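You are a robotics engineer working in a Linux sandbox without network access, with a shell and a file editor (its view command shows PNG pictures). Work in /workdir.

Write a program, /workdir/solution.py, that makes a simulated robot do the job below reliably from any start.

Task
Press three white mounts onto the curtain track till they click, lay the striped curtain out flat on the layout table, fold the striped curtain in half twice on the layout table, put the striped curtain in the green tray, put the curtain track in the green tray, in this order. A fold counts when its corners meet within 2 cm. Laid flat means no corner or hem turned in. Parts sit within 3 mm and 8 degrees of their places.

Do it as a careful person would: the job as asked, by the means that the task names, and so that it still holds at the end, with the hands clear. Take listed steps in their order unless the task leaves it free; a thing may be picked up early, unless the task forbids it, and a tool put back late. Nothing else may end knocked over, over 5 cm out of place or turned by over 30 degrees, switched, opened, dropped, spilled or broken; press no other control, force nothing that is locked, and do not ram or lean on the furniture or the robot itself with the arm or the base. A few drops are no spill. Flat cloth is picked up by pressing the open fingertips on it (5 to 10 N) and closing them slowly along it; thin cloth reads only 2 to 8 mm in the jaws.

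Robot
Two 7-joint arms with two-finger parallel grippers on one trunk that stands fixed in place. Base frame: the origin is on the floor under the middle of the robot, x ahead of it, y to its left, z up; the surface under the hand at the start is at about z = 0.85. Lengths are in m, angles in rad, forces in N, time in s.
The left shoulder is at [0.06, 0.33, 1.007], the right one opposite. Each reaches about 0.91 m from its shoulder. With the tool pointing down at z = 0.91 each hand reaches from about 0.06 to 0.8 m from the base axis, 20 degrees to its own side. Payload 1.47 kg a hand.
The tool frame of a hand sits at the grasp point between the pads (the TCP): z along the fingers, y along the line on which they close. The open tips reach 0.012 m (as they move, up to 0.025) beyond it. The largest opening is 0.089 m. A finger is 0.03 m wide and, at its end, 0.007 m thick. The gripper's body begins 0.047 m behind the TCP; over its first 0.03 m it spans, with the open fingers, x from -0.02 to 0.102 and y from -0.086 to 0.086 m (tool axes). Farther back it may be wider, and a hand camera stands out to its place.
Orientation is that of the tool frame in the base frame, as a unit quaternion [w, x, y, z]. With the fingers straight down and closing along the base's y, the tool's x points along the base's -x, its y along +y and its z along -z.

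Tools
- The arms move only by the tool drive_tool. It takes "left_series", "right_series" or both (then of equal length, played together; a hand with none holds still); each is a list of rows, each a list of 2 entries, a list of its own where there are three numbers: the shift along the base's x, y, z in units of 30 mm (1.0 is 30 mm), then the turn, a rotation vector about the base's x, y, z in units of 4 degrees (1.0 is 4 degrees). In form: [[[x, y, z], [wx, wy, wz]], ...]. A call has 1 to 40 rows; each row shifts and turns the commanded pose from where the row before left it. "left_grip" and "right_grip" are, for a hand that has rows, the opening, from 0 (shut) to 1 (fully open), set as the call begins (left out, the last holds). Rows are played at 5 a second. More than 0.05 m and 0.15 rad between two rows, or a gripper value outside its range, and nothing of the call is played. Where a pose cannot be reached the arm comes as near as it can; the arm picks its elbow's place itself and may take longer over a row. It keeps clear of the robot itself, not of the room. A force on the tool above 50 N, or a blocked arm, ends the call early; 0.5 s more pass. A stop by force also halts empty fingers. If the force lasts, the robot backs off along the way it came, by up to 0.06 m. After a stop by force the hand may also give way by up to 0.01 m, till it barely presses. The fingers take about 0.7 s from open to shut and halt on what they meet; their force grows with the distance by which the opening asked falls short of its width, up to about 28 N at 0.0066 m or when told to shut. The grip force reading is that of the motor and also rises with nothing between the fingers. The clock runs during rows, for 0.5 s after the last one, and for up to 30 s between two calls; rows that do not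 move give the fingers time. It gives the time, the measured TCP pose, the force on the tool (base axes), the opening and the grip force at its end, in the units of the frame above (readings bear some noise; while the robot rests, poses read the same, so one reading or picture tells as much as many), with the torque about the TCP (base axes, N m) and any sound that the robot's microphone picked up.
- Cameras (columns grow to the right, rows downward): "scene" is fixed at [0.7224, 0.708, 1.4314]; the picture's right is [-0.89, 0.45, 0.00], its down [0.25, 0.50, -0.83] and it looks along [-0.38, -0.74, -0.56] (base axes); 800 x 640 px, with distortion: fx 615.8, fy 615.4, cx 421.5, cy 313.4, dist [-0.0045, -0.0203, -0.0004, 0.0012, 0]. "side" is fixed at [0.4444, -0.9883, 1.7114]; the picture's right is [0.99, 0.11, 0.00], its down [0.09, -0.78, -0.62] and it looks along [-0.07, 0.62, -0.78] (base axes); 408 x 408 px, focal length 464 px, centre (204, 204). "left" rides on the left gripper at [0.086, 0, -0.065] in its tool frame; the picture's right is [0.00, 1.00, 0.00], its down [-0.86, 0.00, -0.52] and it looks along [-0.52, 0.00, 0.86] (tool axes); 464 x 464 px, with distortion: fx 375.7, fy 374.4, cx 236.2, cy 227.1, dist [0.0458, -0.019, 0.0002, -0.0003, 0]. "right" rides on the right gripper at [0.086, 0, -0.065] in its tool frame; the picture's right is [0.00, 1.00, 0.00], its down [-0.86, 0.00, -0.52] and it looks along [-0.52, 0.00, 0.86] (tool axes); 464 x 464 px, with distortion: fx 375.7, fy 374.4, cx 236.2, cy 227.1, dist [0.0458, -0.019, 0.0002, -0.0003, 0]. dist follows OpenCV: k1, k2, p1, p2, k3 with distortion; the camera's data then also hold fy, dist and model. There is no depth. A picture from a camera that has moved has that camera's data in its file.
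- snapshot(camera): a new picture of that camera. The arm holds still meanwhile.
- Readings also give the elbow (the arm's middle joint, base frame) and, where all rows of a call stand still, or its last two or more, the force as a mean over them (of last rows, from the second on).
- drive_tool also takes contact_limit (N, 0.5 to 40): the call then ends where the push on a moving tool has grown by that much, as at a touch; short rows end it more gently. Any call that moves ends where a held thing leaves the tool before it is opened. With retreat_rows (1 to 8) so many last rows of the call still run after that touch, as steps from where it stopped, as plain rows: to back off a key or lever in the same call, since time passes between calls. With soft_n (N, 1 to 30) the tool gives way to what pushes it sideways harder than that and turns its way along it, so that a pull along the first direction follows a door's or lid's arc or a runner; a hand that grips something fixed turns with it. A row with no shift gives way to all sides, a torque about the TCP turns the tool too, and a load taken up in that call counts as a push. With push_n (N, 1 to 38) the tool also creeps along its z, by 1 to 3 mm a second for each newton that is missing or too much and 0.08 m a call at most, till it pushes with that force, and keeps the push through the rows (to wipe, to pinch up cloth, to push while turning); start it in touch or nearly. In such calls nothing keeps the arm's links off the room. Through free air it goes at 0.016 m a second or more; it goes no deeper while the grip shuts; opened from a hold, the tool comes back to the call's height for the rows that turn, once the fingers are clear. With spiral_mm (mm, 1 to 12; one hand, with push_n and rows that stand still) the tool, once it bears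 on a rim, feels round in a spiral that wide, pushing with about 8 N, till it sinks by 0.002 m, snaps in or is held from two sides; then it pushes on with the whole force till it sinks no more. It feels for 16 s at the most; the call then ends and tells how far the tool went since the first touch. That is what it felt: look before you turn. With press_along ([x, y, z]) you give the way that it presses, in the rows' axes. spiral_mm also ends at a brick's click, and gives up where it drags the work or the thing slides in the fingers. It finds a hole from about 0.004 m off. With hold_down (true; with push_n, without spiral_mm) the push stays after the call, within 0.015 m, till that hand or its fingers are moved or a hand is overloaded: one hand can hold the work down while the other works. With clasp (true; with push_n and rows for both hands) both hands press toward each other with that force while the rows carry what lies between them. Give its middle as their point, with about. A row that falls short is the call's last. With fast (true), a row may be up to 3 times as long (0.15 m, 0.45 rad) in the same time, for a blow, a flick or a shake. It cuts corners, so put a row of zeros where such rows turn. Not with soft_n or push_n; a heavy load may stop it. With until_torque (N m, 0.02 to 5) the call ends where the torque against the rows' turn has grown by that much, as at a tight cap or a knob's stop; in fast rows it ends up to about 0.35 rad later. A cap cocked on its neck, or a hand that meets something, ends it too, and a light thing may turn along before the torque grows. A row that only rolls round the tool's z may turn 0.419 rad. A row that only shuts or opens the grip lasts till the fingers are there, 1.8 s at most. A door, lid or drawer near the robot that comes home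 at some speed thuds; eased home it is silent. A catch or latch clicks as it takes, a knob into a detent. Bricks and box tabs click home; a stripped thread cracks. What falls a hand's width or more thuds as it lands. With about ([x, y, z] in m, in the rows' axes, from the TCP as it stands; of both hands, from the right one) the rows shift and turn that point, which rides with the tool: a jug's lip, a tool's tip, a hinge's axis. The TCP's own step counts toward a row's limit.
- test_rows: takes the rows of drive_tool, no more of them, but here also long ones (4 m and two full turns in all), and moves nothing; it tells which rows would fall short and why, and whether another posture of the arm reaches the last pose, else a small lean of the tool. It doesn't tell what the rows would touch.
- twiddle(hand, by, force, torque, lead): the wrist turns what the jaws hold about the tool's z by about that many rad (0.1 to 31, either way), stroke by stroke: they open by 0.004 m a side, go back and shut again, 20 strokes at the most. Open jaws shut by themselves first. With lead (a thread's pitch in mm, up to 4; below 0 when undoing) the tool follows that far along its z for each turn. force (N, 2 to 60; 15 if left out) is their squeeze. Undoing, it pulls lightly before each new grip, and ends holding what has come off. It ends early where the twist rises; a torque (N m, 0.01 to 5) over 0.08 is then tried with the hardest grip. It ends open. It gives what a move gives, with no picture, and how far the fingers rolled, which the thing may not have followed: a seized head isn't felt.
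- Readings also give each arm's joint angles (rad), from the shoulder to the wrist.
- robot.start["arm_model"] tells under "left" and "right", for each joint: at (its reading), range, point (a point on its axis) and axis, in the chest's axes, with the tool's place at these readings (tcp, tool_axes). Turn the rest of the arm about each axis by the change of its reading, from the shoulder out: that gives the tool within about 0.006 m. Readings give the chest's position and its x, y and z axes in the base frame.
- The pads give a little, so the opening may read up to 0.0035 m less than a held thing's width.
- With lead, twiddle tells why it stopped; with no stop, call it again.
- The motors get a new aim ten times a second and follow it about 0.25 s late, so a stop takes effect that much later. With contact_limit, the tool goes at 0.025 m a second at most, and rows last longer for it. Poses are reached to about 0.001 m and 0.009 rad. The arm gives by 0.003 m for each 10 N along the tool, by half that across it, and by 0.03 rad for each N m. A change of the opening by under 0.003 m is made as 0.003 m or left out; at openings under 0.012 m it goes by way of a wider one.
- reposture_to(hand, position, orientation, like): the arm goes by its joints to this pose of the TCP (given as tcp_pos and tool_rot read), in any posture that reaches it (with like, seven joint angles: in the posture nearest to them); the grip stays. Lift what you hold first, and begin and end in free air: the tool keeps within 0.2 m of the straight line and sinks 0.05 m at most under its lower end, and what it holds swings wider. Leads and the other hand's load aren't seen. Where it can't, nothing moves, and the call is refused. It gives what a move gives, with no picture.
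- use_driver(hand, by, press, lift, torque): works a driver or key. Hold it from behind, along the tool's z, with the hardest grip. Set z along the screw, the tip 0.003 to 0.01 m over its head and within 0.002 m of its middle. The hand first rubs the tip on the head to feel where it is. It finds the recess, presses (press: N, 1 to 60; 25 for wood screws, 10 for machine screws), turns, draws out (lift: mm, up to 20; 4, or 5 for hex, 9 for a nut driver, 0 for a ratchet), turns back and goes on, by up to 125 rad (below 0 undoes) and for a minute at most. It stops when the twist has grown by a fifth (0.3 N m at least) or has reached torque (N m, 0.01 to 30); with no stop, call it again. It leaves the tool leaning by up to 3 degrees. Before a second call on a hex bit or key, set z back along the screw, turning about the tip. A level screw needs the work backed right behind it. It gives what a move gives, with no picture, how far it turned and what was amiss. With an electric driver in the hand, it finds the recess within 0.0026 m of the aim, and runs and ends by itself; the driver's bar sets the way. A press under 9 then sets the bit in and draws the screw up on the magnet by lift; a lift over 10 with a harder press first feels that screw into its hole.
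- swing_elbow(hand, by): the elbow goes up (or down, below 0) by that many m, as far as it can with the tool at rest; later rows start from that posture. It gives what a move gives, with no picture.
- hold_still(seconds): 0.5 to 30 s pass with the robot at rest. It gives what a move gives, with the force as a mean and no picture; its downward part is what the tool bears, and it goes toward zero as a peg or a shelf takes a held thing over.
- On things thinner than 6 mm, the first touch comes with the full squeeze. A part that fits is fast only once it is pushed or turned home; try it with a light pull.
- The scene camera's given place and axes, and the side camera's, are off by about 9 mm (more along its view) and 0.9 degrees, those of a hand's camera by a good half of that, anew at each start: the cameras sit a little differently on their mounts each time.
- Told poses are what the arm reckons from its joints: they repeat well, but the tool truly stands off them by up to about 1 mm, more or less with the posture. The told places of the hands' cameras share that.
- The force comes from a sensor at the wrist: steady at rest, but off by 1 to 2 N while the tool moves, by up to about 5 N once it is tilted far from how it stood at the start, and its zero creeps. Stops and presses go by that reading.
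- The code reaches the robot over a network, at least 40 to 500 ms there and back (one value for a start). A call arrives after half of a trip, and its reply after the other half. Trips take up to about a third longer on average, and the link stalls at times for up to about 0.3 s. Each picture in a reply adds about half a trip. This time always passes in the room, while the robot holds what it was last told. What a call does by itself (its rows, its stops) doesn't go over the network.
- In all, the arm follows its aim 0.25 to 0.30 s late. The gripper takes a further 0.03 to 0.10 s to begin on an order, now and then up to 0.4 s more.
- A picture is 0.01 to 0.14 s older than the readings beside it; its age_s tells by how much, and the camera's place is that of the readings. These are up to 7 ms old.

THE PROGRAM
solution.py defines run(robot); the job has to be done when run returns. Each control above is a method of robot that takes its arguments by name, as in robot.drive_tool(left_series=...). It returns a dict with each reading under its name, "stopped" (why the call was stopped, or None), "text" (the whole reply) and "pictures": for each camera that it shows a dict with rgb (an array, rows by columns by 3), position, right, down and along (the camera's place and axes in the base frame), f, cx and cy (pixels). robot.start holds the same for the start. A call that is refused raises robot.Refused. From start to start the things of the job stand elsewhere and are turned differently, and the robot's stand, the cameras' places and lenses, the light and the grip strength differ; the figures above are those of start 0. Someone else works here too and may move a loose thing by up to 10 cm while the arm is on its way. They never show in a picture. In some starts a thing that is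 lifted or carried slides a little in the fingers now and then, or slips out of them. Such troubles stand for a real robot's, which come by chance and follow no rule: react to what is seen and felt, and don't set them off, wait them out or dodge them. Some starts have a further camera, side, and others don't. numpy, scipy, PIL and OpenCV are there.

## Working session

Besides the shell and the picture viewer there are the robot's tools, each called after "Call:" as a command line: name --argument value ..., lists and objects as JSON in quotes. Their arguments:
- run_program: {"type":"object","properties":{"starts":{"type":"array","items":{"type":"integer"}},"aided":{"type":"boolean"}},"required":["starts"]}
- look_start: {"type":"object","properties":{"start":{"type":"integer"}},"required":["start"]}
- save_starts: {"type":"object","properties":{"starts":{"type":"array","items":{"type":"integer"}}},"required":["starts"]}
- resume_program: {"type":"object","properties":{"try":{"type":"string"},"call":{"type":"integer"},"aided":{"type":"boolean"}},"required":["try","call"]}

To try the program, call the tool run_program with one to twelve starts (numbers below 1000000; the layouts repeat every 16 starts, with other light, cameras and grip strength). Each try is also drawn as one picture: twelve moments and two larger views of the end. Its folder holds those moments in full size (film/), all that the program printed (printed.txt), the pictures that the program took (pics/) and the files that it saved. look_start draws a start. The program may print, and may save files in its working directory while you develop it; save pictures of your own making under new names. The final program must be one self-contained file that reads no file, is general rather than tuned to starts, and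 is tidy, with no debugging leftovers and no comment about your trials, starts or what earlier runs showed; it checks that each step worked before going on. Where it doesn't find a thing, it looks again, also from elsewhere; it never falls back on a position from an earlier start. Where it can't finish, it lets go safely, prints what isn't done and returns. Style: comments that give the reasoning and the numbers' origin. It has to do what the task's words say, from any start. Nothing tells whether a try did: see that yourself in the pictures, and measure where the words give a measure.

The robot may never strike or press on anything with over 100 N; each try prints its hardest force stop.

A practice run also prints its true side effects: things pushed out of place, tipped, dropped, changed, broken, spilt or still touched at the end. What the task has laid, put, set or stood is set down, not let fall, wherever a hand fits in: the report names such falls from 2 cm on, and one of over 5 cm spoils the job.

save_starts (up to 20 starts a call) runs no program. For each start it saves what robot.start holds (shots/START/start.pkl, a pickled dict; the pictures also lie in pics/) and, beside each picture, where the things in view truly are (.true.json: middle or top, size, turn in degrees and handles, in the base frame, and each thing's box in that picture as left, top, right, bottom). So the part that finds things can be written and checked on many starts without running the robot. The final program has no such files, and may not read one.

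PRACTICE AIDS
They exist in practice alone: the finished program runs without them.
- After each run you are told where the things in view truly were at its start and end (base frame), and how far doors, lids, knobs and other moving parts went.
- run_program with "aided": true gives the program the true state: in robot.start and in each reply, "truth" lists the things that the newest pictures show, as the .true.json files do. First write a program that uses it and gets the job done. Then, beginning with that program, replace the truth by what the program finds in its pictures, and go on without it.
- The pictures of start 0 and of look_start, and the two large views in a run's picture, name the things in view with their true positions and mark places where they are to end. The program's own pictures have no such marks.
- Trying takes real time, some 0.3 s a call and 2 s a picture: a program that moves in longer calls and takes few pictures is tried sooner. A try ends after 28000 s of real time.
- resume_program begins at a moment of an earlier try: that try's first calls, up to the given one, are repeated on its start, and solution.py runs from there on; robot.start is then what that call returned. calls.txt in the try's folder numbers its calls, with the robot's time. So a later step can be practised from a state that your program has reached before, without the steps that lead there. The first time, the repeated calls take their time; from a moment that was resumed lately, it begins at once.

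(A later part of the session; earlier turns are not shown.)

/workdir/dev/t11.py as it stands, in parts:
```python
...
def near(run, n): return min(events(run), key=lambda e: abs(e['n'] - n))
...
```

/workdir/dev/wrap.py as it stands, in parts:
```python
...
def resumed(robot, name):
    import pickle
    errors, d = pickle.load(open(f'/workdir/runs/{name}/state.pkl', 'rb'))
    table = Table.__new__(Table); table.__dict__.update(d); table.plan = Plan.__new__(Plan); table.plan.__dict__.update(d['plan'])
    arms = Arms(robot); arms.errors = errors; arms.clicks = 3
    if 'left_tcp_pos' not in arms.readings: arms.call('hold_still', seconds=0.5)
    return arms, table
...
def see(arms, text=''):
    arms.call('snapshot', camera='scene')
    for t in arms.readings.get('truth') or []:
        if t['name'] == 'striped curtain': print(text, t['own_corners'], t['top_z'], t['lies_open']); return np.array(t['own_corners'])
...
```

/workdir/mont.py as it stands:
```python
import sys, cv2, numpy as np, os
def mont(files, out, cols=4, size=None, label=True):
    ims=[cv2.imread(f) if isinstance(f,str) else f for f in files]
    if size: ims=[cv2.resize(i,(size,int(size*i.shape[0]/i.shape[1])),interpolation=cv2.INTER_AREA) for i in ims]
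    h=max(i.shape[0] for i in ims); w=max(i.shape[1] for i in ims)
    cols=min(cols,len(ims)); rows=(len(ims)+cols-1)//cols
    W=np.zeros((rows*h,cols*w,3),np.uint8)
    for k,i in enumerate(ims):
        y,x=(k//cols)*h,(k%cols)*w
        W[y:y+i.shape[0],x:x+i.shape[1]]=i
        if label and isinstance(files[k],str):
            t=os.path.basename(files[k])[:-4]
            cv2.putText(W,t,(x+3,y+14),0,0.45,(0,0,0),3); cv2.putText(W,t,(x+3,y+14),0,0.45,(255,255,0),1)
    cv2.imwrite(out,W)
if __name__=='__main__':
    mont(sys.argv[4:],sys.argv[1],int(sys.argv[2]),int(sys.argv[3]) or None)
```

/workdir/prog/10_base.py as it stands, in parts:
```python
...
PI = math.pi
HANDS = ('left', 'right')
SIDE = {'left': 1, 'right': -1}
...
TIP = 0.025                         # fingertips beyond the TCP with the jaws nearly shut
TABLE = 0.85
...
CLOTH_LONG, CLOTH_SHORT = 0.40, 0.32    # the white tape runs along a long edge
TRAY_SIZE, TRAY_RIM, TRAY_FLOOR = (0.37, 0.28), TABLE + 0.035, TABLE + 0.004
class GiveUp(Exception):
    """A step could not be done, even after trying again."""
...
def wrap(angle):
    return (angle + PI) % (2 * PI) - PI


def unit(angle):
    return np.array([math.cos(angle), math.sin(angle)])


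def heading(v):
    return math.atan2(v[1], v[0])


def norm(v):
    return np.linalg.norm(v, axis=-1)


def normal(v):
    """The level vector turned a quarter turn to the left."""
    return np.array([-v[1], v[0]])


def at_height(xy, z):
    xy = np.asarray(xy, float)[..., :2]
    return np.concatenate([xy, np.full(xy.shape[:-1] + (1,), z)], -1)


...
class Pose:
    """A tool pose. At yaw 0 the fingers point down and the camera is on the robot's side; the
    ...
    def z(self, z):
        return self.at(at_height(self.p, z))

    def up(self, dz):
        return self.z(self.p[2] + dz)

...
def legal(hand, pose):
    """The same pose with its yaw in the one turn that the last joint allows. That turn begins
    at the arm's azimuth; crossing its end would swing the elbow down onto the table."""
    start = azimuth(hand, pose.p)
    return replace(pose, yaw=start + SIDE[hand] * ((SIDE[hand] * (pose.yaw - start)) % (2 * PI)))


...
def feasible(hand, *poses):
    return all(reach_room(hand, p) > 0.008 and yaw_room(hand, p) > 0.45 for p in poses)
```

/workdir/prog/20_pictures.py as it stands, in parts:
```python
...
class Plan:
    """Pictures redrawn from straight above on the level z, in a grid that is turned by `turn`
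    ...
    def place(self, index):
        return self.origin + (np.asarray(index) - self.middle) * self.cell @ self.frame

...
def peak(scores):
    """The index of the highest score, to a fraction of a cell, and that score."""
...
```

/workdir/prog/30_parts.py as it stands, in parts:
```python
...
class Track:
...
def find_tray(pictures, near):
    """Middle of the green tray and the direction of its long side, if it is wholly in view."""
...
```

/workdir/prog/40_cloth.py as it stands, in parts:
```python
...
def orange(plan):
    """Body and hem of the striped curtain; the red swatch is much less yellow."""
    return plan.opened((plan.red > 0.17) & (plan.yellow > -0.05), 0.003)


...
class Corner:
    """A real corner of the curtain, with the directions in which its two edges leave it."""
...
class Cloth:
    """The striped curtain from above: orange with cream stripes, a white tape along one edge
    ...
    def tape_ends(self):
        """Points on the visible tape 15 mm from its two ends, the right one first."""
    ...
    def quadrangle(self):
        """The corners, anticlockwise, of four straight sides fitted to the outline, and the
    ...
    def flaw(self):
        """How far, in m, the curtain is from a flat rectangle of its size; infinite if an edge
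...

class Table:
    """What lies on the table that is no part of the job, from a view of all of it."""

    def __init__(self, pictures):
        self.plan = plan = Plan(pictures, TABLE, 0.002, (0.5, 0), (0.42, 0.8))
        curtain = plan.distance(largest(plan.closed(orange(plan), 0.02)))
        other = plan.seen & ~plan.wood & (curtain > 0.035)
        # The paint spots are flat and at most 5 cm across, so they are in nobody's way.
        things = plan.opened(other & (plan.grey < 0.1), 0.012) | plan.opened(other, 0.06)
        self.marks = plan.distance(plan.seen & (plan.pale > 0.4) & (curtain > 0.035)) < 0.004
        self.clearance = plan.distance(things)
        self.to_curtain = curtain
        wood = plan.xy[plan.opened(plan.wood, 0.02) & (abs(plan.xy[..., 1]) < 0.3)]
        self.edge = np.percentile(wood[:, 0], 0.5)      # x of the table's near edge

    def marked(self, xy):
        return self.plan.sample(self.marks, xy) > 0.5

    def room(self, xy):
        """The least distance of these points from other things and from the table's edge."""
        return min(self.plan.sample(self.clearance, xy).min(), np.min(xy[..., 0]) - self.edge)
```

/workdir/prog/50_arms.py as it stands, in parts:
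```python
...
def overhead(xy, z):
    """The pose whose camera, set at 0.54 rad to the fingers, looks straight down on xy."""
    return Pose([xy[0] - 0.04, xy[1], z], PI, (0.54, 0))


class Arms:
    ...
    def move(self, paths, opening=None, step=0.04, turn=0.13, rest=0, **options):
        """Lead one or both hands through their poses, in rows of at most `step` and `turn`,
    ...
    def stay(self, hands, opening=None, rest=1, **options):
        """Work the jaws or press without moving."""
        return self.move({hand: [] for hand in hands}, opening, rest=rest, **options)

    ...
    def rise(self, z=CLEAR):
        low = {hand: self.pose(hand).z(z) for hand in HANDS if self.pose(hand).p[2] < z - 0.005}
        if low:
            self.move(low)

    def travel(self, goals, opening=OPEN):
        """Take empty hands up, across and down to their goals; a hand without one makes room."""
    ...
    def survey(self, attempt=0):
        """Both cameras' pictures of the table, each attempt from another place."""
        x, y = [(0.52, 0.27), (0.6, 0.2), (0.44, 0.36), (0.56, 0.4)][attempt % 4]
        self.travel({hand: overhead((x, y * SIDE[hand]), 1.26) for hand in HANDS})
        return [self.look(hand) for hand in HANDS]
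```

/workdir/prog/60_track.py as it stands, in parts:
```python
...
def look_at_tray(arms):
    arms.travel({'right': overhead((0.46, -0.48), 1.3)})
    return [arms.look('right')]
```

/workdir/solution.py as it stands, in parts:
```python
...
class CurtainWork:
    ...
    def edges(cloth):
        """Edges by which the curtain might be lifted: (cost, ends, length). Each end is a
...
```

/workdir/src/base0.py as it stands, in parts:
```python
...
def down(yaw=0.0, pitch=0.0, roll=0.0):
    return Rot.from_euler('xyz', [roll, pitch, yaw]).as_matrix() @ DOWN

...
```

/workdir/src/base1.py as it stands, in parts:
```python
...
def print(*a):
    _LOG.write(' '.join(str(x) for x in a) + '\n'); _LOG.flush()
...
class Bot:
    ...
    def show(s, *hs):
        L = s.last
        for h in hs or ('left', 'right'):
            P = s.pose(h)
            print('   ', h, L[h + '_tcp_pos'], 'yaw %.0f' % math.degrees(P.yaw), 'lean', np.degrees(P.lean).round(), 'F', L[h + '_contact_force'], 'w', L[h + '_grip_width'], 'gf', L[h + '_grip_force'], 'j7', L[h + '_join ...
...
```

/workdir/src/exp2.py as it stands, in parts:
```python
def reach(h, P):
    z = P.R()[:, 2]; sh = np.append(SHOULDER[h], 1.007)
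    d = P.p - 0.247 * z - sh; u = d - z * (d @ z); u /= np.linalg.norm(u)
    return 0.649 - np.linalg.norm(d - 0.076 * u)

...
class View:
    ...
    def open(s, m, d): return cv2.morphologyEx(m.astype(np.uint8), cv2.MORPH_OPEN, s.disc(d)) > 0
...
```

```bash
cd /workdir; cat dev/wrap.py dev/build.sh dev/var3.py dev/off.py dev/ls.py dev/last.py dev/mk_state.py; ls runs
```

```text
# ======================= DEV WRAPPER (not part of the final program)
import os, time, traceback, builtins, functools
_LOG = open('log.txt', 'w')
START = int(os.getcwd().split('start')[-1]) if 'start' in os.getcwd() else 0
def log(*a):
    _LOG.write(' '.join(str(x) for x in a) + '\n'); _LOG.flush()
np.set_printoptions(precision=4, suppress=True, legacy='1.25')
class _Proxy:
    def __init__(s, r): s.r = r; s.start = r.start; s.Refused = r.Refused; s.n = 0; s.clock = r.start.get('clock', 0); s.truth = r.start.get('truth')
    def __getattr__(s, name):
        def f(**kw):
            t = time.time(); r = getattr(s.r, name)(**kw); s.n += 1
            opts = {k: (round(v, 2) if isinstance(v, float) else v) for k, v in kw.items() if not k.endswith('series') and k not in ('position', 'orientation', 'like')}
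            rows = [f'{k[0]}{len(v)}' for k, v in kw.items() if k.endswith('series')]
            extra = [l[:150] for l in r['text'].split('\n') if not l.startswith(('left', 'right', 'chest', 'clock', 'taken', 'stopped'))]
            line = f'[{s.n} {name[:5]} {" ".join(rows)} {opts} t={r.get("clock", s.clock):.0f} real {time.time() - t:.0f}] {(r["stopped"] or "")[:90]} {" ".join(extra)}'
            s.clock = r.get('clock', s.clock)
            if 'left_tcp_pos' in r:
                for h in HANDS:
                    if r[h + '_tcp_pos'][2] < 0.96 or r[h + '_grip_force'] > 5 or r['stopped']:
                        line += f' | {h[0]} {r[h + "_tcp_pos"]} F{r[h + "_contact_force"]} w{r[h + "_grip_width"]} gf{r[h + "_grip_force"]}'
            log(line)
            if 'left_elbow' in r and name != 'snapshot': log('   J', *[f"{h[0]} {np.round(r[h + '_joint angles'], 1).tolist()} e{np.round(r[h + '_elbow'], 2).tolist()}" for h in HANDS])
            if r.get('truth'):
                s.truth = r['truth']
                for t in r['truth']:
                    if t['name'] == 'striped curtain': log('   T curtain', t['own_corners'], 'top', t['top_z'], 'open', t['lies_open'])
                log('   T', *[f"{t['name'][-5:]} {t['centre']} y{t.get('yaw')} t{t.get('tilt')};" for t in r['truth'] if t['name'] in ('track mount', 'curtain track')])
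            return r
        return f
def _trace(cls, *names):
    for name in names:
        def deco(fn, name=name):
            @functools.wraps(fn)
            def g(*a, **k):
                log('>', name, *[x for x in a[1:] if isinstance(x, (str, int, float, Pose, Track, dict))]); r = fn(*a, **k)
                if isinstance(r, (bool, Track, np.ndarray, tuple)) or cls is None: log('<', name, r)
                if isinstance(r, Scene): log('< scene', r.track, 'loose', r.loose, 'bare', r.bare, 'edge', r.table.edge)
                if isinstance(r, Cloth):
                    q = r.quadrangle(); log('< cloth', 'flaw %.3f' % r.flaw(), 'rag %.3f' % q[1], 'box', q[0].round(3).tolist(), 'corners', [(c.xy.round(3).tolist(), c.tape) for c in r.corners()])
                return r
            return g
        if cls is None: globals()[name] = deco(globals()[name])
        elif hasattr(cls, name): setattr(cls, name, deco(getattr(cls, name)))
def resumed(robot, name):
    import pickle
    errors, d = pickle.load(open(f'/workdir/runs/{name}/state.pkl', 'rb'))
    table = Table.__new__(Table); table.__dict__.update(d); table.plan = Plan.__new__(Plan); table.plan.__dict__.update(d['plan'])
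    arms = Arms(robot); arms.errors = errors; arms.clicks = 3
    if 'left_tcp_pos' not in arms.readings: arms.call('hold_still', seconds=0.5)
    return arms, table
def counter():
    n = int(open('/workdir/dev/counter').read()); open('/workdir/dev/counter', 'w').write(str(n + 1)); return n
def see(arms, text=''):
    arms.call('snapshot', camera='scene')
    for t in arms.readings.get('truth') or []:
        if t['name'] == 'striped curtain': print(text, t['own_corners'], t['top_z'], t['lies_open']); return np.array(t['own_corners'])
#VARIANTS
_trace(TrackWork, 'survey', 'move_track', 'take', 'fit_one', 'stand_mount', 'seat', 'press', 'press_all', 'into_tray', 'right_mount')
_trace(CurtainWork, 'look', 'pinch', 'drag', 'lay', 'fold', 'turn', 'into_tray', 'lay_flat')
_trace(None, 'find_stud', 'find_held_mount', 'find_tray')
_run = run
def run(robot):
    global PROXY
    PROXY = _Proxy(robot)
    try: _run(PROXY)
    except Exception: log(traceback.format_exc()); print(traceback.format_exc()[-300:])
    log('END cpu', time.process_time())
#!/bin/bash
# usage: build.sh [variant file]
cd /workdir
python3 - "$1" <<'PY'
import sys, glob
s = ''.join(open(f).read() for f in sorted(glob.glob('prog/*.py')))
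w = open('dev/wrap.py').read().replace('#VARIANTS', open(sys.argv[1]).read() if sys.argv[1] else '')
open('solution.py', 'w').write(s + w)
compile(s + w, 'solution.py', 'exec')
PY
python3 -m pyflakes solution.py 2>/dev/null | head
def hangfold(W, cloth, diag):
    arms = W.arms; near, far, left, away = W.sides(cloth); L = norm(far['left'] - near['left'])
    if diag: poses = {h: corner_pinch(near[h], -SIDE[h] * left, away) for h in HANDS}
    else: poses = {h: Pose(at_height(near[h] - SIDE[h] * 0.017 * left + 0.006 * away, PINCH_Z), heading(-SIDE[h] * left)) for h in HANDS}
    if not W.pinch(poses): raise GiveUp
    start = W.held_edge(-diag); W.turns = {h: start.turns(h, arms.pose(h).yaw) for h in HANDS}
    gap = start.gap + 0.004
    E = lambda x, z, trail=0: Edge(np.array([x, 0, z + TIP]), PI / 2, gap, trail * diag)
    top = TABLE + L - 0.01
    W.lead(W.through(E(0.36, 0.95), E(0.42, 1.1), E(0.4, top), E(0.27, top)), rest=3)
    W.lead(W.through(E(0.42, top - 0.13), E(0.56, TABLE + L * 0.4), E(0.5, TABLE + L * 0.4), E(0.42, TABLE + L * 0.3))); c = see(arms, 'half')
    for h in HANDS: arms.look(h)
    low = c[c[:, 2] < 0.88]; low = low[np.argsort(-low[:, 1])]; across = (low[0] - low[1])[:2]
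    end = Edge(at_height(low.mean(0)[:2] - 0.022 * normal(across) / norm(across), TABLE + TIP + 0.014), heading(across), gap, -diag)
    W.lead(W.through(replace(end, middle=end.middle + [0.01, 0, 0.025]), end)); see(arms, 'held')
    arms.stay(HANDS, 0.06); arms.rise()
def run(robot):
    global corner_pinch
    arms, table = resumed(robot, '007_start10'); W = CurtainWork(arms, table); W.near = np.array([0.5, 0]); V = counter()
    cloth = W.look()
    if V == 1: corner_pinch = lambda corner, along, other: Pose(at_height(corner + 0.017 * along + 0.003 * other, PINCH_Z), heading(along - other))
    if V < 2: W.fold(cloth, 1)
    else: hangfold(W, cloth, V - 2)
    see(arms, 'end'); W.look()
# offline helpers: load saved pictures as Picture objects
import sys, glob, os, json, re, pickle, time, ast
sys.path.insert(0, '/workdir')
for _f in sorted(glob.glob('/workdir/prog/*.py')): exec(compile(open(_f).read(), _f, 'exec'))
from tools import load, tag, highs
from mont import mont
def tool_of(d):
    r, dn, al = (np.array(d[k], float) for k in ('right', 'down', 'along'))
    x = -0.857 * dn - 0.515 * al; z = -0.515 * dn + 0.857 * al
    p = d['position'] - 0.086 * x + 0.065 * z
    n = math.hypot(z[0], z[1]); lean = z[:2] / max(n, 1e-9) * math.atan2(n, -z[2])
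    F = Pose(p, 0, lean).axes().T @ np.array([x, r, z]).T
    return Pose(p, -math.atan2(F[1, 0], F[0, 0]), lean)
def hand_of(f): return 'right' if 'right' in os.path.basename(f) else 'left'
def handpics(run): return [f for f in sorted(glob.glob(f'/workdir/runs/{run}/pics/*.png')) if re.search('left|right', os.path.basename(f))]
_cal = {}
def cal(run):
    p = f'/workdir/runs/{run}/cal.pkl'
    if not os.path.exists(p):
        shots = [(hand_of(f), Picture(load(f), tool_of(load(f)), OPEN)) for f in (handpics(run)[:8] if run < '007' else handpics(run)[2:10])]
        pickle.dump(camera_errors(shots), open(p, 'wb'))
    return pickle.load(open(p, 'rb'))
def pic(f, opening=OPEN):
    run = f.split('/')[-3]; d = load(f); P = Picture(d, tool_of(d), opening, cal(run)[hand_of(f)]); P.rgb = d['rgb']; P.name = run[2:].replace('_start', '.') + ' ' + os.path.basename(f)[:5]
    return P
def plan_rgb(plan, pics, z):
    out = np.zeros(plan.seen.shape + (3,), np.uint8); best = np.full(plan.seen.shape, np.inf)
    for p in pics:
        uv = p.pixel(at_height(plan.xy, z)).astype(np.float32); off = norm(plan.xy - p.position[:2])
        use = (cv2.remap(p.clear(), uv[..., 0], uv[..., 1], cv2.INTER_NEAREST) > 0) & (off < best); best[use] = off[use]
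        out[use] = cv2.remap(p.rgb[..., ::-1].copy(), uv[..., 0], uv[..., 1], cv2.INTER_CUBIC)[use]
    return out
def px(plan, xy): return tuple(int(v) for v in np.round(plan.index(xy)[::-1]))
def flip(im): return np.ascontiguousarray(im[::-1, ::-1])
def truth(n):
    T = {}
    for f in glob.glob(f'/workdir/shots/{n % 16}/pics/*.true.json'):
        d = json.load(open(f)); d = d if isinstance(d, list) else d.get('things', d)
        for t in d: T[(t['name'], str(t.get('centre', t.get('top'))))] = t
    return list(T.values())

def events(run):
    """snapshots of a dev run: dicts with n, file, opening, truth, before (trace lines before), after"""
    files = [f for f in handpics(run) if not os.path.basename(f).startswith('000')]; out = []; w = {'l': OPEN, 'r': OPEN}; stage = []; cur = None
    for l in open(f'/workdir/runs/{run}/log.txt'):
        m = re.match(r'\[(\d+) (\w+)', l)
        if m:
            cur = None
            for h in ('left', 'right'):
                g = re.search(h + r"_grip': ([\d.]+)", l)
                if g: w[h[0]] = float(g.group(1)) * OPEN
            for h, v in re.findall(r'\| ([lr]) \[[^\]]*\] F\[[^\]]*\] w([\d.]+)', l): w[h] = float(v)
            if m.group(2) == 'snaps' and 'scene' not in l:
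                f = files[len(out)]; cur = dict(n=int(m.group(1)), file=f, opening=w[hand_of(f)[0]], after=[], stage=stage[-1] if stage else '', run=run, mounts=[], track=None, curtain=None); out.append(cur)
        elif l.startswith('   J'): pass
        elif l.startswith('   T curtain'):
            if cur: cur['curtain'] = np.array(ast.literal_eval(l[l.index('[['):l.index(']]') + 2]))
        elif l.startswith('   T'):
            for name, c, y, t in re.findall(r'(track|mount) (\[[^\]]*\]) y(\S+) t(\d+)', l) if cur else []:
                v = (np.array(ast.literal_eval(c)), math.radians(float(y)), int(t))
                if name == 'track': cur['track'] = v
                else: cur['mounts'].append(v)
        else:
            if l.startswith('>') and not l.startswith('> find'): stage.append(l.split()[1])
            if cur: cur['after'].append(l.strip())
    return out
def epic(e):
    p = pic(e['file'], e['opening']); p.name = e['run'][1:].replace('_start', '.') + ' %d' % e['n']; return p
def runs(*prefixes): return [os.path.basename(r) for p in prefixes for r in sorted(glob.glob(f'/workdir/runs/{p}_start*'), key=lambda r: int(r.split('start')[-1]))]
def nums(l): return np.array([float(x) for x in re.findall(r'-?\d+\.\d*(?:e-?\d+)?', l)])
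# compact log: ls.py run [from_call to_call] ; flags: -a all calls, -c curtain truth only
import sys, re
args = [a for a in sys.argv[1:] if not a.startswith('-')]; fl = ''.join(a for a in sys.argv[1:] if a.startswith('-'))
lo, hi = (int(args[1]), int(args[2])) if len(args) > 2 else (0, 9999)
n = 0; last = {}
def short(l):
    l = re.sub(r'array\(|np\.float64\(|Pose\(p=|Track\(centre=|\)|lean=|angle=|\'', '', l)
    l = re.sub(r'(\d\.\d{4})\d+', r'\1', l); l = re.sub(r'\[-?0\.,? +-?0\.\]', '', l)
    l = re.sub(r'stopped in row \d+ \((\w)\w+ hand: ', r'STOP \1 ', l); l = l.replace('the force on the tool changed by as much as was asked; the c', 'touch').replace('the force on the tool changed by as much as was asked; the', 'touch')
    l = re.sub(r' real \d+', '', l); l = re.sub(r'(left|right)_grip', 'g', l); l = re.sub(r' +', ' ', l).replace('0.', '.').replace(', ', ' ')
    return l
for l in open(f'/workdir/runs/{args[0]}/log.txt'):
    l = l.rstrip()
    m = re.match(r'\[(\d+) ', l)
    if m: n = int(m.group(1))
    if l.startswith('   J') and 'j' not in fl: continue
    if l.startswith('   T'):
        key = 'c' if 'T curtain' in l else 'm'
        v = [float(x) for x in re.findall(r'-?\d+\.\d+', re.sub(r'y-?[\d.]+', '', l))] + [int(t) / 5000 for t in re.findall(r' t(\d+);', l)]
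        if key in last and len(last[key]) == len(v) and max([abs(a - b) for a, b in zip(v, last[key])] + [0]) < 0.0025: continue
        if 'a' not in fl and not pending: continue
        last[key] = v
        if lo <= n <= hi and not ('c' in fl and key == 'm') and not ('m' in fl and key == 'c'): print('  ', short(re.sub(r' y-?[\d.]+ t0;', ';', l).replace('mount ', '')))
        continue
    if m:
        pending = 'snaps' in l or 'stopped' in l or 'heard' in l
        if 'a' not in fl and not ('heard' in l or ('stopped' in l and 'changed by as much' not in l)): continue
        l = re.sub(r'\| [lr] \[[^\]]*, 1\.\d+\] F\[[^\]]*\] w[\d.]+ gf[0-4]\.\d', '', l)
    if l.startswith(('> survey', '> find', '> look', '< take True', '< pinch True', 'PRESSVAR', '< seat True')): continue
    if lo <= n <= hi: print(f'{n}' if not m else '', short(l)[:330])
# last.py run:-i ... crops of given pictures
import sys, glob, cv2, os
sys.path.insert(0, '/workdir')
from mont import mont
from tools import tag
ims = []
for a in sys.argv[1:]:
    run, idx = a.split(':'); fs = sorted(glob.glob(f'/workdir/runs/{run}*/pics/*.png'))
    for i in idx.split(','):
        f = fs[int(i)]; im = cv2.imread(f)
        im = im[130:410, 250:610] if 'scene' in f else im[90:370, 52:412]
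        ims.append(tag(im.copy(), run + ' ' + os.path.basename(f)[:5]))
mont(ims, '/workdir/view/m.png', 4)
# save cal + table of a dev run for resumed experiments
from off import *
for run in sys.argv[1:]:
    E = events(run); svs = [e for e in E if any(l.startswith('< scene') for l in e['after'])]
    lf = [e for e in svs if any('lay_flat' in l for l in e['after'])]; sv = (lf or svs)[0]
    i = E.index(sv); table = Table([epic(E[i-1]), epic(sv)])
    d = dict(table.__dict__); d['plan'] = table.plan.__dict__
    pickle.dump((cal(run), d), open(f'/workdir/runs/{run}/state.pkl', 'wb'))
002_start0
003_start12
003_start4
004_start0
004_start1
004_start10
004_start13
004_start14
004_start2
004_start3
004_start5
004_start9
005_start0
005_start1
005_start11
005_start12
005_start13
005_start14
005_start15
005_start2
005_start4
005_start6
005_start7
005_start8
006_start0
007_start0
007_start1
007_start10
007_start11
007_start2
007_start3
007_start4
007_start5
007_start6
007_start7
007_start8
007_start9
008_start11
009_start0
009_start1
009_start2
010_start10
011_start10
012_start10
013_start10
014_start10
015_start10
016_start10
017_start10
018_start10
019_start10
020_start10
021_start10
022_start10
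023_start10
024_start10
```

```bash
cd /workdir; python3 dev/last.py 021:-2,-1 022:-2,-1 024:-6,-3,-2,-1; ls runs/024_start10/pics runs/024_start10; cat runs/024_start10/printed.txt
```

```text
runs/024_start10:
calls.txt
film
film.png
log.txt
pics
printed.txt
solution.py

runs/024_start10/pics:
171_left.json
171_left.png
173_left.json
173_left.png
182_scene.json
182_scene.png
183_left.json
183_left.png
184_right.json
184_right.png
186_scene.json
186_scene.png
189_scene.json
189_scene.png
191_left.json
191_left.png
half [[0.273, 0.169, 0.858], [0.414, 0.154, 0.969], [0.419, -0.154, 0.973], [0.283, -0.16, 0.863]] 0.98 0.53
held [[0.268, 0.169, 0.857], [0.293, 0.164, 0.859], [0.305, -0.152, 0.864], [0.285, -0.161, 0.863]] 0.872 0.49
end [[0.267, 0.169, 0.858], [0.28, 0.163, 0.853], [0.298, -0.157, 0.852], [0.285, -0.161, 0.863]] 0.868 0.49
```

View /workdir/view/m.png

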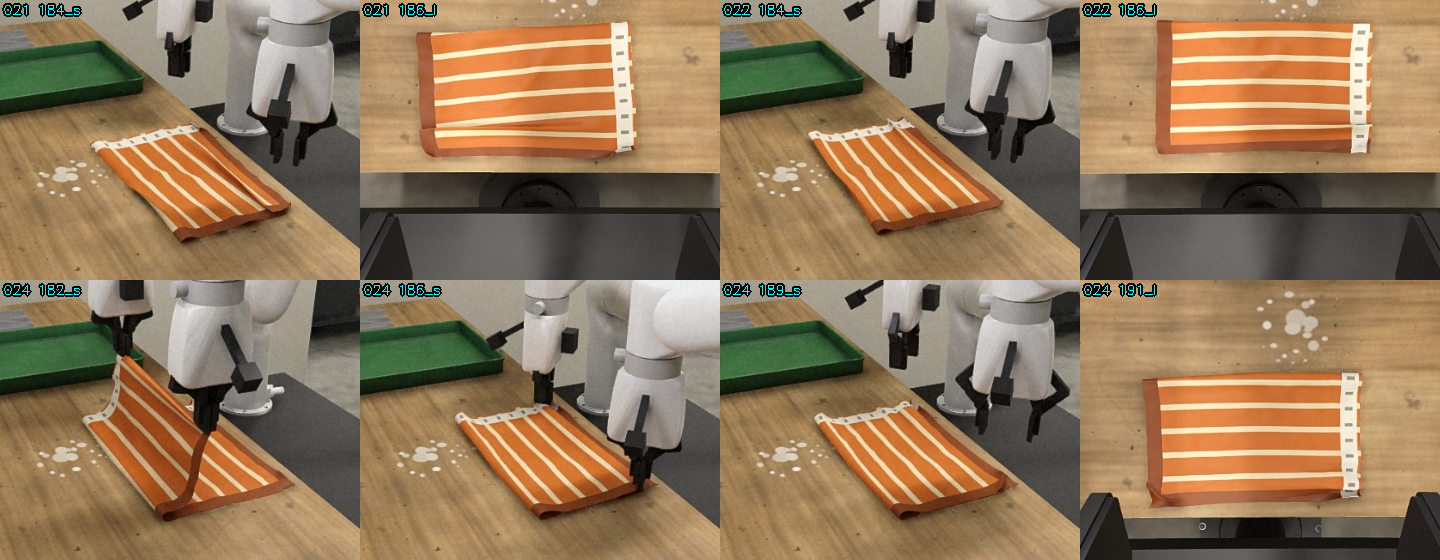

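```bash
cd /workdir; python3 - <<'E'
import cv2, numpy as np
a=[cv2.imread(f'runs/024_start10/pics/{n}.png') for n in ('183_left','184_right')]
s=cv2.imread('runs/024_start10/pics/182_scene.png'); s=cv2.resize(s,(580,464))
cv2.imwrite('view/m.png',np.hstack(a+[s]))
E
python3 dev/ls.py 024_start10 -a -c | cut -c1-260 | tail -32
```

```text
 [1 drive l2 r2 {fast: True g: 1.0 g: 1.0} t=203]
    T curtain [[.691 .159 .851] [.285 .147 .851] [.283 -.179 .853] [.686 -.165 .851]] top .863 open .96
 [2 snaps {camera: left} t=203]
2 < cloth flaw inf rag .005 box [[.279 -.179] [.689 -.164] [.692 .161] [.284 .149]] corners [([.283 -.18] 0 ([.287 .15] None]
2 > pinch {left: [.2941 .1384 .879 ] yaw=-2.3693  right: [ .2892 -.1691 .879 ] yaw=2.3430 }
 [3 drive l7 r7 {fast: True g: .45 g: .45} t=206]
 [4 drive l2 r2 {} t=207] | l [.2946 .1383 .9452] F[.1 .2 -.3] w.04 gf.1 | r [.2892 -.1688 .9456] F[-.7 -.8 -.3] w.04 gf.2
 [5 drive l3 r3 {} t=208] | l [.2944 .1388 .8785] F[.6 .1 -.2] w.04 gf.1 | r [.2892 -.1699 .8784] F[-.3 -.4 -.2] w.04 gf.0
 [6 drive l2 r2 {push_n: 7} t=209] | l [.2948 .1382 .8751] F[-.3 .1 4.3] w.04 gf.0 | r [.2903 -.1694 .8753] F[-.3 -.7 4.2] w.0404 gf.7
 [7 drive l4 r4 {push_n: 7 g: .0 g: .0} t=211] | l [.2953 .1367 .8758] F[-.7 -1.6 7.0] w.002 gf28.0 | r [.2906 -.1679 .8763] F[.5 2.6 5.9] w.0016 gf27.4
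    T curtain [[.681 .158 .851] [.293 .138 .85] [.292 -.169 .851] [.68 -.169 .851]] top .86 open .96
 [8 drive l26 r26 {} t=216] | l [.2681 .1533 1.2701] F[.4 -6.0 -.5] w.002 gf28.1 | r [.2681 -.153 1.2685] F[.1 5.8 -.1] w.0016 gf27.2
    T curtain [[.286 .178 .868] [.262 .154 1.241] [.267 -.153 1.243] [.292 -.15 .863]] top 1.252 open .12
 [9 drive l19 r19 {} t=221] | l [.4202 .1538 .9975] F[.3 -6.8 -.1] w.002 gf27.9 | r [.4201 -.154 .9979] F[-.1 6.6 -.1] w.0016 gf27.5
    T curtain [[.273 .169 .858] [.414 .154 .969] [.419 -.154 .972] [.283 -.16 .863]] top .98 open .53
 [10 snaps {camera: scene} t=221]
 [11 snaps {camera: left} t=221]
 [12 snaps {camera: right} t=221]
 [13 drive l8 r8 {} t=223] | l [.2959 .1604 .8892] F[.7 -5.3 -.3] w.002 gf28.0 | r [.3044 -.1511 .8891] F[-.4 4.7 .0] w.0016 gf27.8
    T curtain [[.268 .169 .857] [.293 .164 .859] [.305 -.152 .864] [.285 -.161 .863]] top .872 open .49
 [14 snaps {camera: scene} t=223]
 [15 drive l1 r1 {g: .67 g: .67} t=226] | l [.2957 .1588 .8895] F[.3 .2 -.1] w.0601 gf.0 | r [.3043 -.1496 .8893] F[-.3 -.3 .0] w.0595 gf.0
    T curtain [[.267 .169 .858] [.28 .163 .853] [.298 -.157 .852] [.285 -.161 .863]] top .868 open .49
 [16 drive l2 r2 {} t=226]
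 [17 snaps {camera: scene} t=226]
 [18 drive l7 r7 {fast: True g: 1.0 g: 1.0} t=229]
 [19 snaps {camera: left} t=229]
19 < cloth flaw inf rag .005 box [[.279 -.161] [.48 -.161] [.47 .179] [.268 .168]] corners [([.281 -.163] 0 ([.266 .164] None]
19 END cpu 1.2177
```

View /workdir/view/m.png

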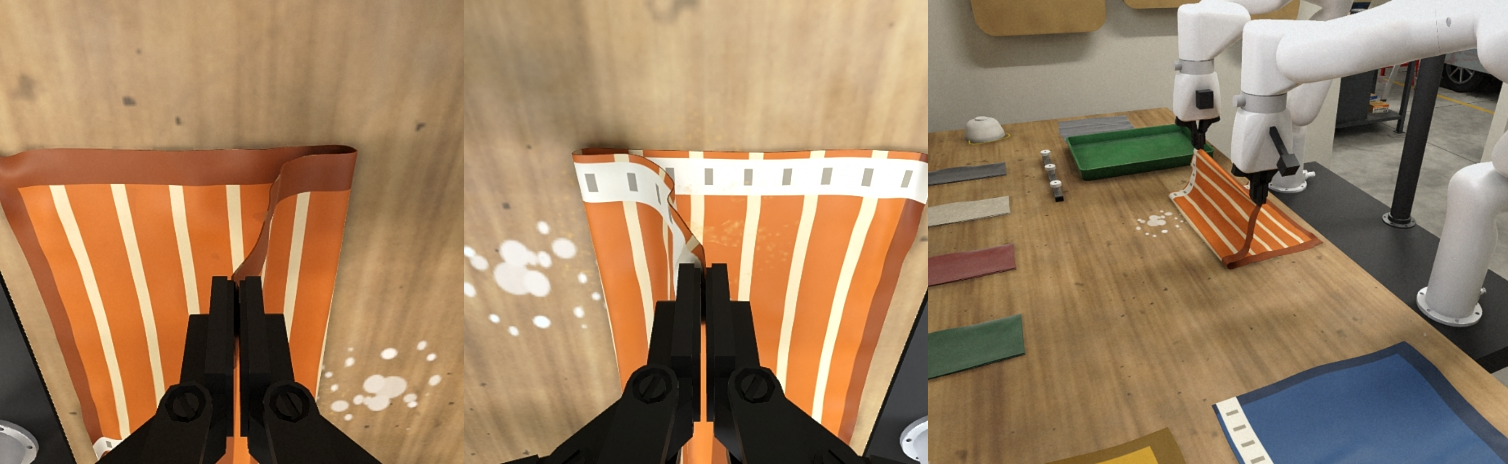

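```bash
cd /workdir; cp prog/70_curtain.py src/70_curtain_v2.py
cat > prog/70_curtain.py <<'E'
# ---------------------------------------------------------------------------------- the curtain

PINCH_Z = TABLE + 0.029     # the fingertips are just above flat cloth
STRADDLE = 0.04             # opening for a pinch: one finger on the cloth, one on the bare table
BITE = 0.01                 # how far inside both edges a corner is pinched
FLAP = 0.028                # a corner that is brushed out ends this far ahead of the fingertips
PLY = 0.002                 # height of a layer of cloth


@dataclass
class Pinch:
    """A pinch at one end of an edge. The jaws take an arch of cloth, with the tip hanging down."""
    pose: Pose
    along: float        # the direction in which the edge leaves it
    lies: int           # 1: the cloth lies to the left of that direction, -1: right, 0: unknown

    @staticmethod
    def across(corner, k, bite=BITE):
        """Across a corner, for its edge k. Only a small triangle then stands in the jaws, and
        the hem between two such pinches cannot flop over."""
        along, other = corner.edges[k], corner.edges[1 - k]
        return Pinch(Pose(at_height(corner.xy + bite * (along + other), PINCH_Z), heading(along - other)),
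                     heading(along), int(np.sign(normal(along) @ other)))


@dataclass
class Edge:
    """An edge held by both corners. The jaws stay parallel to cloth that hangs, and turn by an
    eighth either way to follow the corners' diagonals when it trails."""
    middle: np.ndarray      # between the two TCPs
    direction: float        # from the right hand to the left
    gap: float
    trail: float            # 1: the cloth lies to the left of that direction, -1: right, 0: hangs

    def pose(self, hand, turns=0):
        """`turns` counts the half turns by which the hand differs from having its camera outside."""
        side = SIDE[hand]
        return Pose(self.middle + at_height(side * self.gap / 2 * unit(self.direction), 0),
                    self.direction + PI * (side > 0) + side * self.trail * PI / 4 + PI * turns)

    def toward(self, other, t):
        return Edge(*(a + t * (b - a) for a, b in zip(vars(self).values(), vars(other).values())))

    def ahead(self):
        """The level direction away from the trailing cloth."""
        return -np.sign(self.trail) * normal(unit(self.direction))

    def moved(self, ahead, height, trail=1.0):
        """Shifted ahead, with the fingertips that high, and a share of the jaws' turn."""
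        return replace(self, trail=trail * self.trail, middle=at_height(
            self.middle[:2] + ahead * self.ahead(), TABLE + TIP + height))


@dataclass
class Hold:
    """A way for the two hands to take an edge."""
    cost: float
    length: float
    poses: dict
    turns: dict         # as in Edge.pose
    trails: dict        # as Edge.trail, for each hand's own pinch

    def through(self, *edges):
        return {hand: [edge.pose(hand, self.turns[hand]) for edge in edges] for hand in HANDS}


def holds(pinches, length, cost=0.0):
    """The ways in which both arms can take these two pinches and then hold them side by side."""
    hanging = Edge(np.array([0.4, 0, 0.9]), PI / 2, length, 0)
    for pair in (dict(zip(HANDS, pinches)), dict(zip(HANDS, pinches[::-1]))):
        turn = wrap(PI / 2 - heading(pair['left'].pose.p - pair['right'].pose.p))
        poses, turns = {}, {}
        for hand, pinch in pair.items():
            # The edge has to end up running straight across to the other hand.
            change = wrap(pinch.along - pinch.pose.yaw) + turn \
                + wrap(-SIDE[hand] * PI / 2 - pinch.along - turn)
            for extra in (PI, 0):
                start = legal(hand, replace(pinch.pose, yaw=pinch.pose.yaw + extra))
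                count = round((start.yaw + change - hanging.pose(hand).yaw) / PI)
                end = hanging.pose(hand, count)
                if feasible(hand, start, end) and abs(legal(hand, end).yaw - end.yaw) < 1:
                    poses[hand], turns[hand] = start, count
        if len(turns) == 2 and abs(turn) < 1.9:
            yield Hold(cost + 0.2 * abs(turn), length, poses, turns,
                       {hand: -SIDE[hand] * pair[hand].lies for hand in HANDS})


class CurtainWork:
    """Laying out, folding and stowing the striped curtain."""

    def __init__(self, arms, table):
        self.arms, self.table = arms, table
        self.near = table.plan.xy[table.to_curtain == 0].mean(0)

    def look(self):
        """The curtain from above, with the hands clear of it."""
        for attempt in range(4):
            self.arms.travel({'left': overhead((min(self.near[0] - 0.08, 0.46), self.near[1]), 1.33)})
            cloth = Cloth([self.arms.look('left')], self.near, self.table)
            if not cloth.found:
                cloth = Cloth(self.arms.survey(attempt), (0.5, 0), self.table)
            if cloth.found:
                self.near = cloth.centre
                if cloth.whole or attempt:
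                    return cloth
        raise GiveUp('the curtain is nowhere to be seen')

    def holding(self, hands):
        return all(self.arms.holds(hand, 0.0006, 0.02) for hand in hands)

    def pinch(self, poses, opening=STRADDLE):
        """Take the cloth at these poses; if a hand gets none, all let go."""
        arms = self.arms
        if not arms.travel({hand: pose.z(0.945) for hand, pose in poses.items()}, opening):
            return False
        arms.move({hand: legal(hand, pose) for hand, pose in poses.items()}, step=0.03)
        arms.stay(poses, rest=2, push_n=7)
        arms.stay(poses, 0, rest=4, push_n=7)
        if not self.holding(poses):
            self.release(poses)
            return False
        return True

    def release(self, hands):
        """Open wide, so that the arch in the jaws can spread, and lift the hands away."""
        self.arms.stay(hands, 0.06)
        self.arms.rise()

    def lead(self, paths, **options):
        """Move the held cloth; if it slips from a hand, lower it and let go."""
        self.arms.move(paths, step=0.03, **options)
        if self.holding(paths):
            return True
        self.arms.move({hand: self.arms.pose(hand).z(PINCH_Z + 0.02) for hand in paths})
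        self.release(paths)
        return False

    def held_edge(self, trail=0):
        left, right = (self.arms.pose(hand).p for hand in HANDS)
        return Edge((left + right) / 2, heading(left - right), norm((left - right)[:2]), trail)

    # -- laying out

    def lay_flat(self):
        for _ in range(10):
            cloth = self.look()
            if cloth.flaw() < 0.015:
                return cloth
            ways = list(self.lay_holds(cloth))
            if ways:
                self.lay(min(ways, key=lambda hold: hold.cost))
            else:
                self.drag(cloth)
        raise GiveUp('the curtain is not flat')

    def drag(self, cloth):
        """Draw the heap out by the right end of its tape, which frees the two left corners."""
        ends = cloth.tape_ends()
        start = ends[0] if ends else cloth.centre
        goal = np.array([min(self.table.edge + 0.29, 0.46), -0.18])
        if start[1] < -0.1:
            start, goal = ends[1] if ends else start, np.array([0.5, 0.3])
        pose = Pose(at_height(start, PINCH_Z), PI / 2)
        if self.pinch({'left': pose}, 0.035):
            here = self.arms.pose('left')
            if self.lead({'left': [here.z(0.905), here.at(at_height(goal, 0.905))]}):
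                self.release(['left'])

    @staticmethod
    def lay_holds(cloth):
        """Ways to lift the curtain by an edge; a straight, short edge is the best."""
        corners = cloth.corners()
        for i, a in enumerate(corners):
            for b in corners[:i]:
                gap = norm(b.xy - a.xy)
                toward = (b.xy - a.xy) / gap
                ka, kb = np.argmax(np.array(a.edges) @ toward), np.argmax(np.array(b.edges) @ -toward)
                bent = 2 - a.edges[ka] @ toward + b.edges[kb] @ toward
                tapes = (a.tape is not None) + (b.tape is not None)
                length = CLOTH_SHORT if tapes == 1 else CLOTH_LONG
                fits = all(c.tape is None or (c.tape == k) == (tapes == 2) for c, k in ((a, ka), (b, kb)))
                if fits and 0.14 < gap < length + 0.025 and bent < 1:
                    yield from holds([Pinch.across(a, ka), Pinch.across(b, kb)], length,
                                     bent + (tapes != 1))
        ends = cloth.tape_ends()
        if ends and norm(ends[1] - ends[0]) > 0.25:
            along = heading(ends[1] - ends[0])
            yield from holds([Pinch(Pose(at_height(xy, PINCH_Z), along + k * PI), along + k * PI, 0)
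                              for k, xy in enumerate(ends)], CLOTH_LONG, 3)

    def lay(self, hold):
        """Lift the curtain by an edge till it hangs free, pull that edge straight, and draw it
        forward and down so that the rest trails out flat behind."""
        arms, drop = self.arms, CLOTH_LONG + CLOTH_SHORT - hold.length
        if not self.pinch(hold.poses):
            return
        # A long edge goes to the left, which brings the short edge at its right within reach.
        foot = Edge(np.array([min(self.table.edge + 0.07, 0.28), 0.1 * (drop < hold.length), 0]), PI / 2,
                    max(min(self.held_edge().gap, hold.length - 4 * BITE) - 0.01, 0.2), 1)
        paths = hold.through(foot.moved(0, drop - 0.05, 0), foot.moved(-0.05, drop + 0.01, 0))
        if not self.lead({hand: [arms.pose(hand).z(0.95)] + paths[hand] for hand in HANDS}):
            return
        arms.move(hold.through(replace(foot, gap=hold.length).moved(-0.05, drop + 0.01, 0)),
                  contact_limit=3)
        foot.gap = self.held_edge().gap - 0.004
        arms.move(hold.through(foot.moved(-0.05, drop + 0.01, 0)), rest=2)
        end = foot.moved(drop - BITE, 0.012)
        if self.lead(hold.through(foot.moved(drop - 0.14, 0.055, 0.5), end)):
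            self.brush_out(hold, end)
            self.release(HANDS)
        self.near = foot.middle[:2] + (drop / 2, 0)

    def brush_out(self, hold, edge):
        """A corner that has been turned over since it was pinched would stay turned in. Let go
        of it low down and brush it out with the finger that is behind it."""
        hands = [hand for hand in HANDS if hold.trails[hand] == -edge.trail]
        low = hold.through(edge.moved(0, 0.005), replace(edge, gap=edge.gap + 2 * FLAP).moved(FLAP, 0.005))
        if hands:
            self.arms.move({hand: low[hand][0] for hand in hands})
            self.arms.stay(hands, 0.02)
            self.arms.move({hand: low[hand][1] for hand in hands}, step=0.01)
            self.arms.move({hand: low[hand][1].up(0.02) for hand in hands})

    # -- folding

    @staticmethod
    def fold_holds(cloth, trail, bite):
        """Ways to take a short side of the flat or folded curtain so that it trails as asked."""
        box = cloth.quadrangle()[0]
        corners = [Corner(xy, [(other - xy) / norm(other - xy) for other in (box[(k + 1) % 4], box[k - 1])])
                   for k, xy in enumerate(box)]
        for k in range(4):
            length = norm(box[k] - box[k - 1])
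            if length < norm(box[k - 1] - box[k - 2]):
                pinches = [Pinch.across(corners[k - 1], 0, bite), Pinch.across(corners[k], 1, bite)]
                yield from (hold for hold in holds(pinches, length) if hold.trails['left'] == trail)

    def fold(self, cloth, foot, drop, bite):
        """Lift the curtain by a short side till it hangs, lay its lower half out from `foot` on,
        and bring the upper half back over it. The held side is never turned over, so its corners
        fall where the fingers are. False if nothing was lifted."""
        arms = self.arms
        ways = list(self.fold_holds(cloth, -foot.trail, bite))
        if not ways:
            return False
        hold = min(ways, key=lambda hold: hold.cost)
        if not self.pinch(hold.poses, STRADDLE + 2 * (bite - BITE)):
            return False
        start = self.held_edge(-foot.trail)
        start.direction = foot.direction + wrap(start.direction - foot.direction)
        foot = replace(foot, gap=start.gap)
        start, top = start.moved(-0.02, 0.06), foot.moved(-0.02, drop + 0.01, 0)
        self.near = foot.moved(drop / 4, 0).middle[:2]
        if not self.lead(hold.through(*(start.toward(top, t) for t in np.linspace(0, 1, 5))), rest=4):
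            return True
        # A little more than half is laid, so that the way back peels it up under tension.
        stroke = [foot.moved(ahead * drop, height * drop, 0)
                  for ahead, height in ((0.37, 0.66), (0.7, 0.4), (0.55, 0.4))]
        if not self.lead(hold.through(*stroke, foot.moved(0.09, 0.1, 0)), rest=1):
            return True
        lower = {}
        for hand in HANDS:
            inward = -SIDE[hand] * unit(foot.direction)
            guess = foot.pose(hand).p[:2] - bite * inward
            lower[hand] = find_corner(arms.look(hand), Corner(guess, [foot.ahead(), inward]), self.table)
        end = Edge(at_height(sum(lower.values()) / 2, 0), heading(lower['left'] - lower['right']),
                   start.gap, -foot.trail)
        if self.lead(hold.through(end.moved(-bite - 0.01, 0.04), end.moved(-bite, 0.014))):
            self.release(HANDS)
        return True

    def fold_twice(self, cloth):
        # The first fold is laid askew, so that both hands get at its right end for the second.
        self.fold(cloth, Edge(np.array([self.table.edge + 0.11, 0, 0]), PI / 2 + 0.35, 0, 1), CLOTH_LONG, BITE)
        self.fold(self.look(), Edge(np.array([0.47, 0, 0]), PI / 2, 0, -1), CLOTH_SHORT, BITE2)
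        return self.look()

    def into_tray(self, cloth):
        arms = self.arms
        tray = find_tray(look_at_tray(arms), (0.46, -0.48))
        if tray is None:
            raise GiveUp('the tray is nowhere to be seen')
        centre, angle = tray
        box = cloth.quadrangle()[0]
        first = np.argmin([(a + b)[0] for a, b in zip(box, np.roll(box, -1, 0))])
        a, b = np.roll(box, -first, 0)[:2]
        inward = normal(b - a) / norm(b - a)
        across = normal(unit(angle))
        if self.pinch({'right': Pose(at_height((a + b) / 2 + 0.012 * inward, PINCH_Z), heading(b - a))}, 0.05):
            start = arms.pose('right')
            yaw = start.yaw + wrap(heading(across) - heading(inward))
            at = lambda v, z: Pose(at_height(centre + v * across, z), yaw)
            if self.lead({'right': [start.at(start.p + at_height(0.06 * inward, 0.16)), at(0.17, 1.04), at(0.08, 1.04), at(-0.03, 0.95),
                                    at(-0.095, TRAY_FLOOR + TIP + 0.014)]}):
                self.release(['right'])
        return Track(centre + 0.105 * across, angle)


BITE2 = 0.014


E
python3 - <<'E'
s=open('/workdir/prog/40_cloth.py').read()
s=s.replace('''class Table:
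''','''def find_corner(picture, guess, table):
    """Where a corner lies that is partly hidden; the guess itself if its edges do not show."""
    plan = Plan([picture], TABLE + 0.003, 0.001, guess.xy, 0.11)
    cloth = orange(plan) | (plan.seen & (plan.pale > 0.5) & ~table.marked(plan.xy))
    offsets = (np.stack(np.indices((141, 141)), -1) - 70) * plan.cell @ np.array(guess.edges).T
    depth, along = offsets.min(-1), offsets.max(-1)
    # The tip itself may curl, so go by both edges from 15 to 50 mm away from it.
    kernel = np.sign(depth) * (abs(depth) < 0.007) * (along > 0.015) * (along < 0.05)
    scores = cv2.filter2D(cloth.astype(np.float32) - plan.wood, -1, kernel / abs(kernel).sum())
    index, score = peak(scores * (norm(plan.xy - guess.xy) < 0.055))
    return plan.place(index) if score > 0.4 else guess.xy


class Table:
''')
open('/workdir/prog/40_cloth.py','w').write(s)
s=open('/workdir/dev/wrap.py').read()
s=s.replace("'find_held_mount', 'find_tray')","'find_held_mount', 'find_tray', 'find_corner')").replace("'fold', 'turn', ","'fold', ")
s=s.replace('''print(text, t['own_corners'], t['top_z'], t['lies_open']); return np.array(t['own_corners'])''','''
            c = np.array(t['own_corners']); print(text, (c * 1000).round().astype(int).tolist(), t['top_z'], t['lies_open'], 'gaps', [int(1000 * norm(c[i] - c[j])) for i in range(4) for j in range(i) if norm(c[i] - c[j]) < 0.1]); return c''')
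open('/workdir/dev/wrap.py','w').write(s)
E
cat > dev/var4.py <<'E'
def run(robot):
    arms, table = resumed(robot, '007_start10'); W = CurtainWork(arms, table); W.near = np.array([0.5, 0])
    look = W.look
    def l(): c = look(); see(arms, 'look'); return c
    W.look = l
    cloth = W.fold_twice(W.look())
    W.into_tray(cloth); look_at_tray(arms); see(arms, 'tray')
E
dev/build.sh dev/var4.py; grep -n "^14[0-3]" runs/007_start10/calls.txt; head -3 runs/024_start10/calls.txt; grep -n "resum" -i runs/024_start10/*.txt | head
```

```text
140:140 198.0 s drive_tool
141:141 201.2 s drive_tool
142:142 201.3 s snapshot
143:143 203.6 s drive_tool
1 0.1 s snapshot
2 0.2 s snapshot
3 1.8 s drive_tool
```

Call:
resume_program --try "007_start10" --call 142 --aided true

```text
start 10: the program ran to its end; ended at 269 s after 41 calls; force stops 0; side effects: none; picture: runs/025_start10/film.png
truly, at the start (base frame, m): curtain track middle [0.658, -0.145, 0.86], turned -166.0 degrees; track mount middle [0.698, 0.057, 0.861], turned -150.0 degrees; track mount middle [0.616, 0.248, 0.861], turned 143.0 degrees; track mount middle [0.574, -0.012, 0.861], turned -86.0 degrees; striped curtain middle [0.457, 0.256, 0.868], its own corners [[0.441, 0.374, 0.851], [0.349, 0.249, 0.851], [0.572, 0.192, 0.851], [0.522, 0.348, 0.851]], 26% lying open; layout table top [0.54, -0.1, 0.85], turned -90.0 degrees; green tray top [0.485, -0.48, 0.854], turned -90.0 degrees
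truly, at the end (base frame, m): curtain track middle [0.74, -0.405, 0.86], turned -90.0 degrees; track mount middle [0.739, -0.29, 0.873], turned -120.0 degrees; track mount middle [0.74, -0.52, 0.873], turned 159.0 degrees; track mount middle [0.74, -0.405, 0.873], turned 64.0 degrees; striped curtain middle [0.48, -0.479, 0.866], its own corners [[0.492, -0.478, 0.855], [0.441, -0.508, 0.855], [0.49, -0.472, 0.86], [0.495, -0.473, 0.858]], 28% lying open; layout table top [0.54, -0.1, 0.85], turned -90.0 degrees; green tray top [0.485, -0.483, 0.854], turned -90.0 degrees; van curtain middle [0.48, 0.649, 0.851], its own corners [[0.317, 0.859, 0.851], [0.317, 0.455, 0.851], [0.635, 0.447, 0.851], [0.634, 0.849, 0.851]], 100% lying open; kit tray middle [0.485, -0.483, 0.867], turned -90.0 degrees
look [[691, 159, 851], [285, 147, 851], [283, -179, 853], [686, -165, 851]] 0.863 0.96 gaps []
look [[294, 164, 858], [312, 142, 852], [423, -152, 853], [404, -147, 863]] 0.867 0.5 gaps [29, 22]
look [[306, 152, 859], [323, 130, 852], [415, -151, 853], [405, -144, 860]] 0.869 0.49 gaps [28, 14]
tray [[492, -478, 855], [441, -508, 855], [490, -472, 860], [495, -473, 858]] 0.911 0.28 gaps [59, 8, 61, 6, 64, 5]
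```

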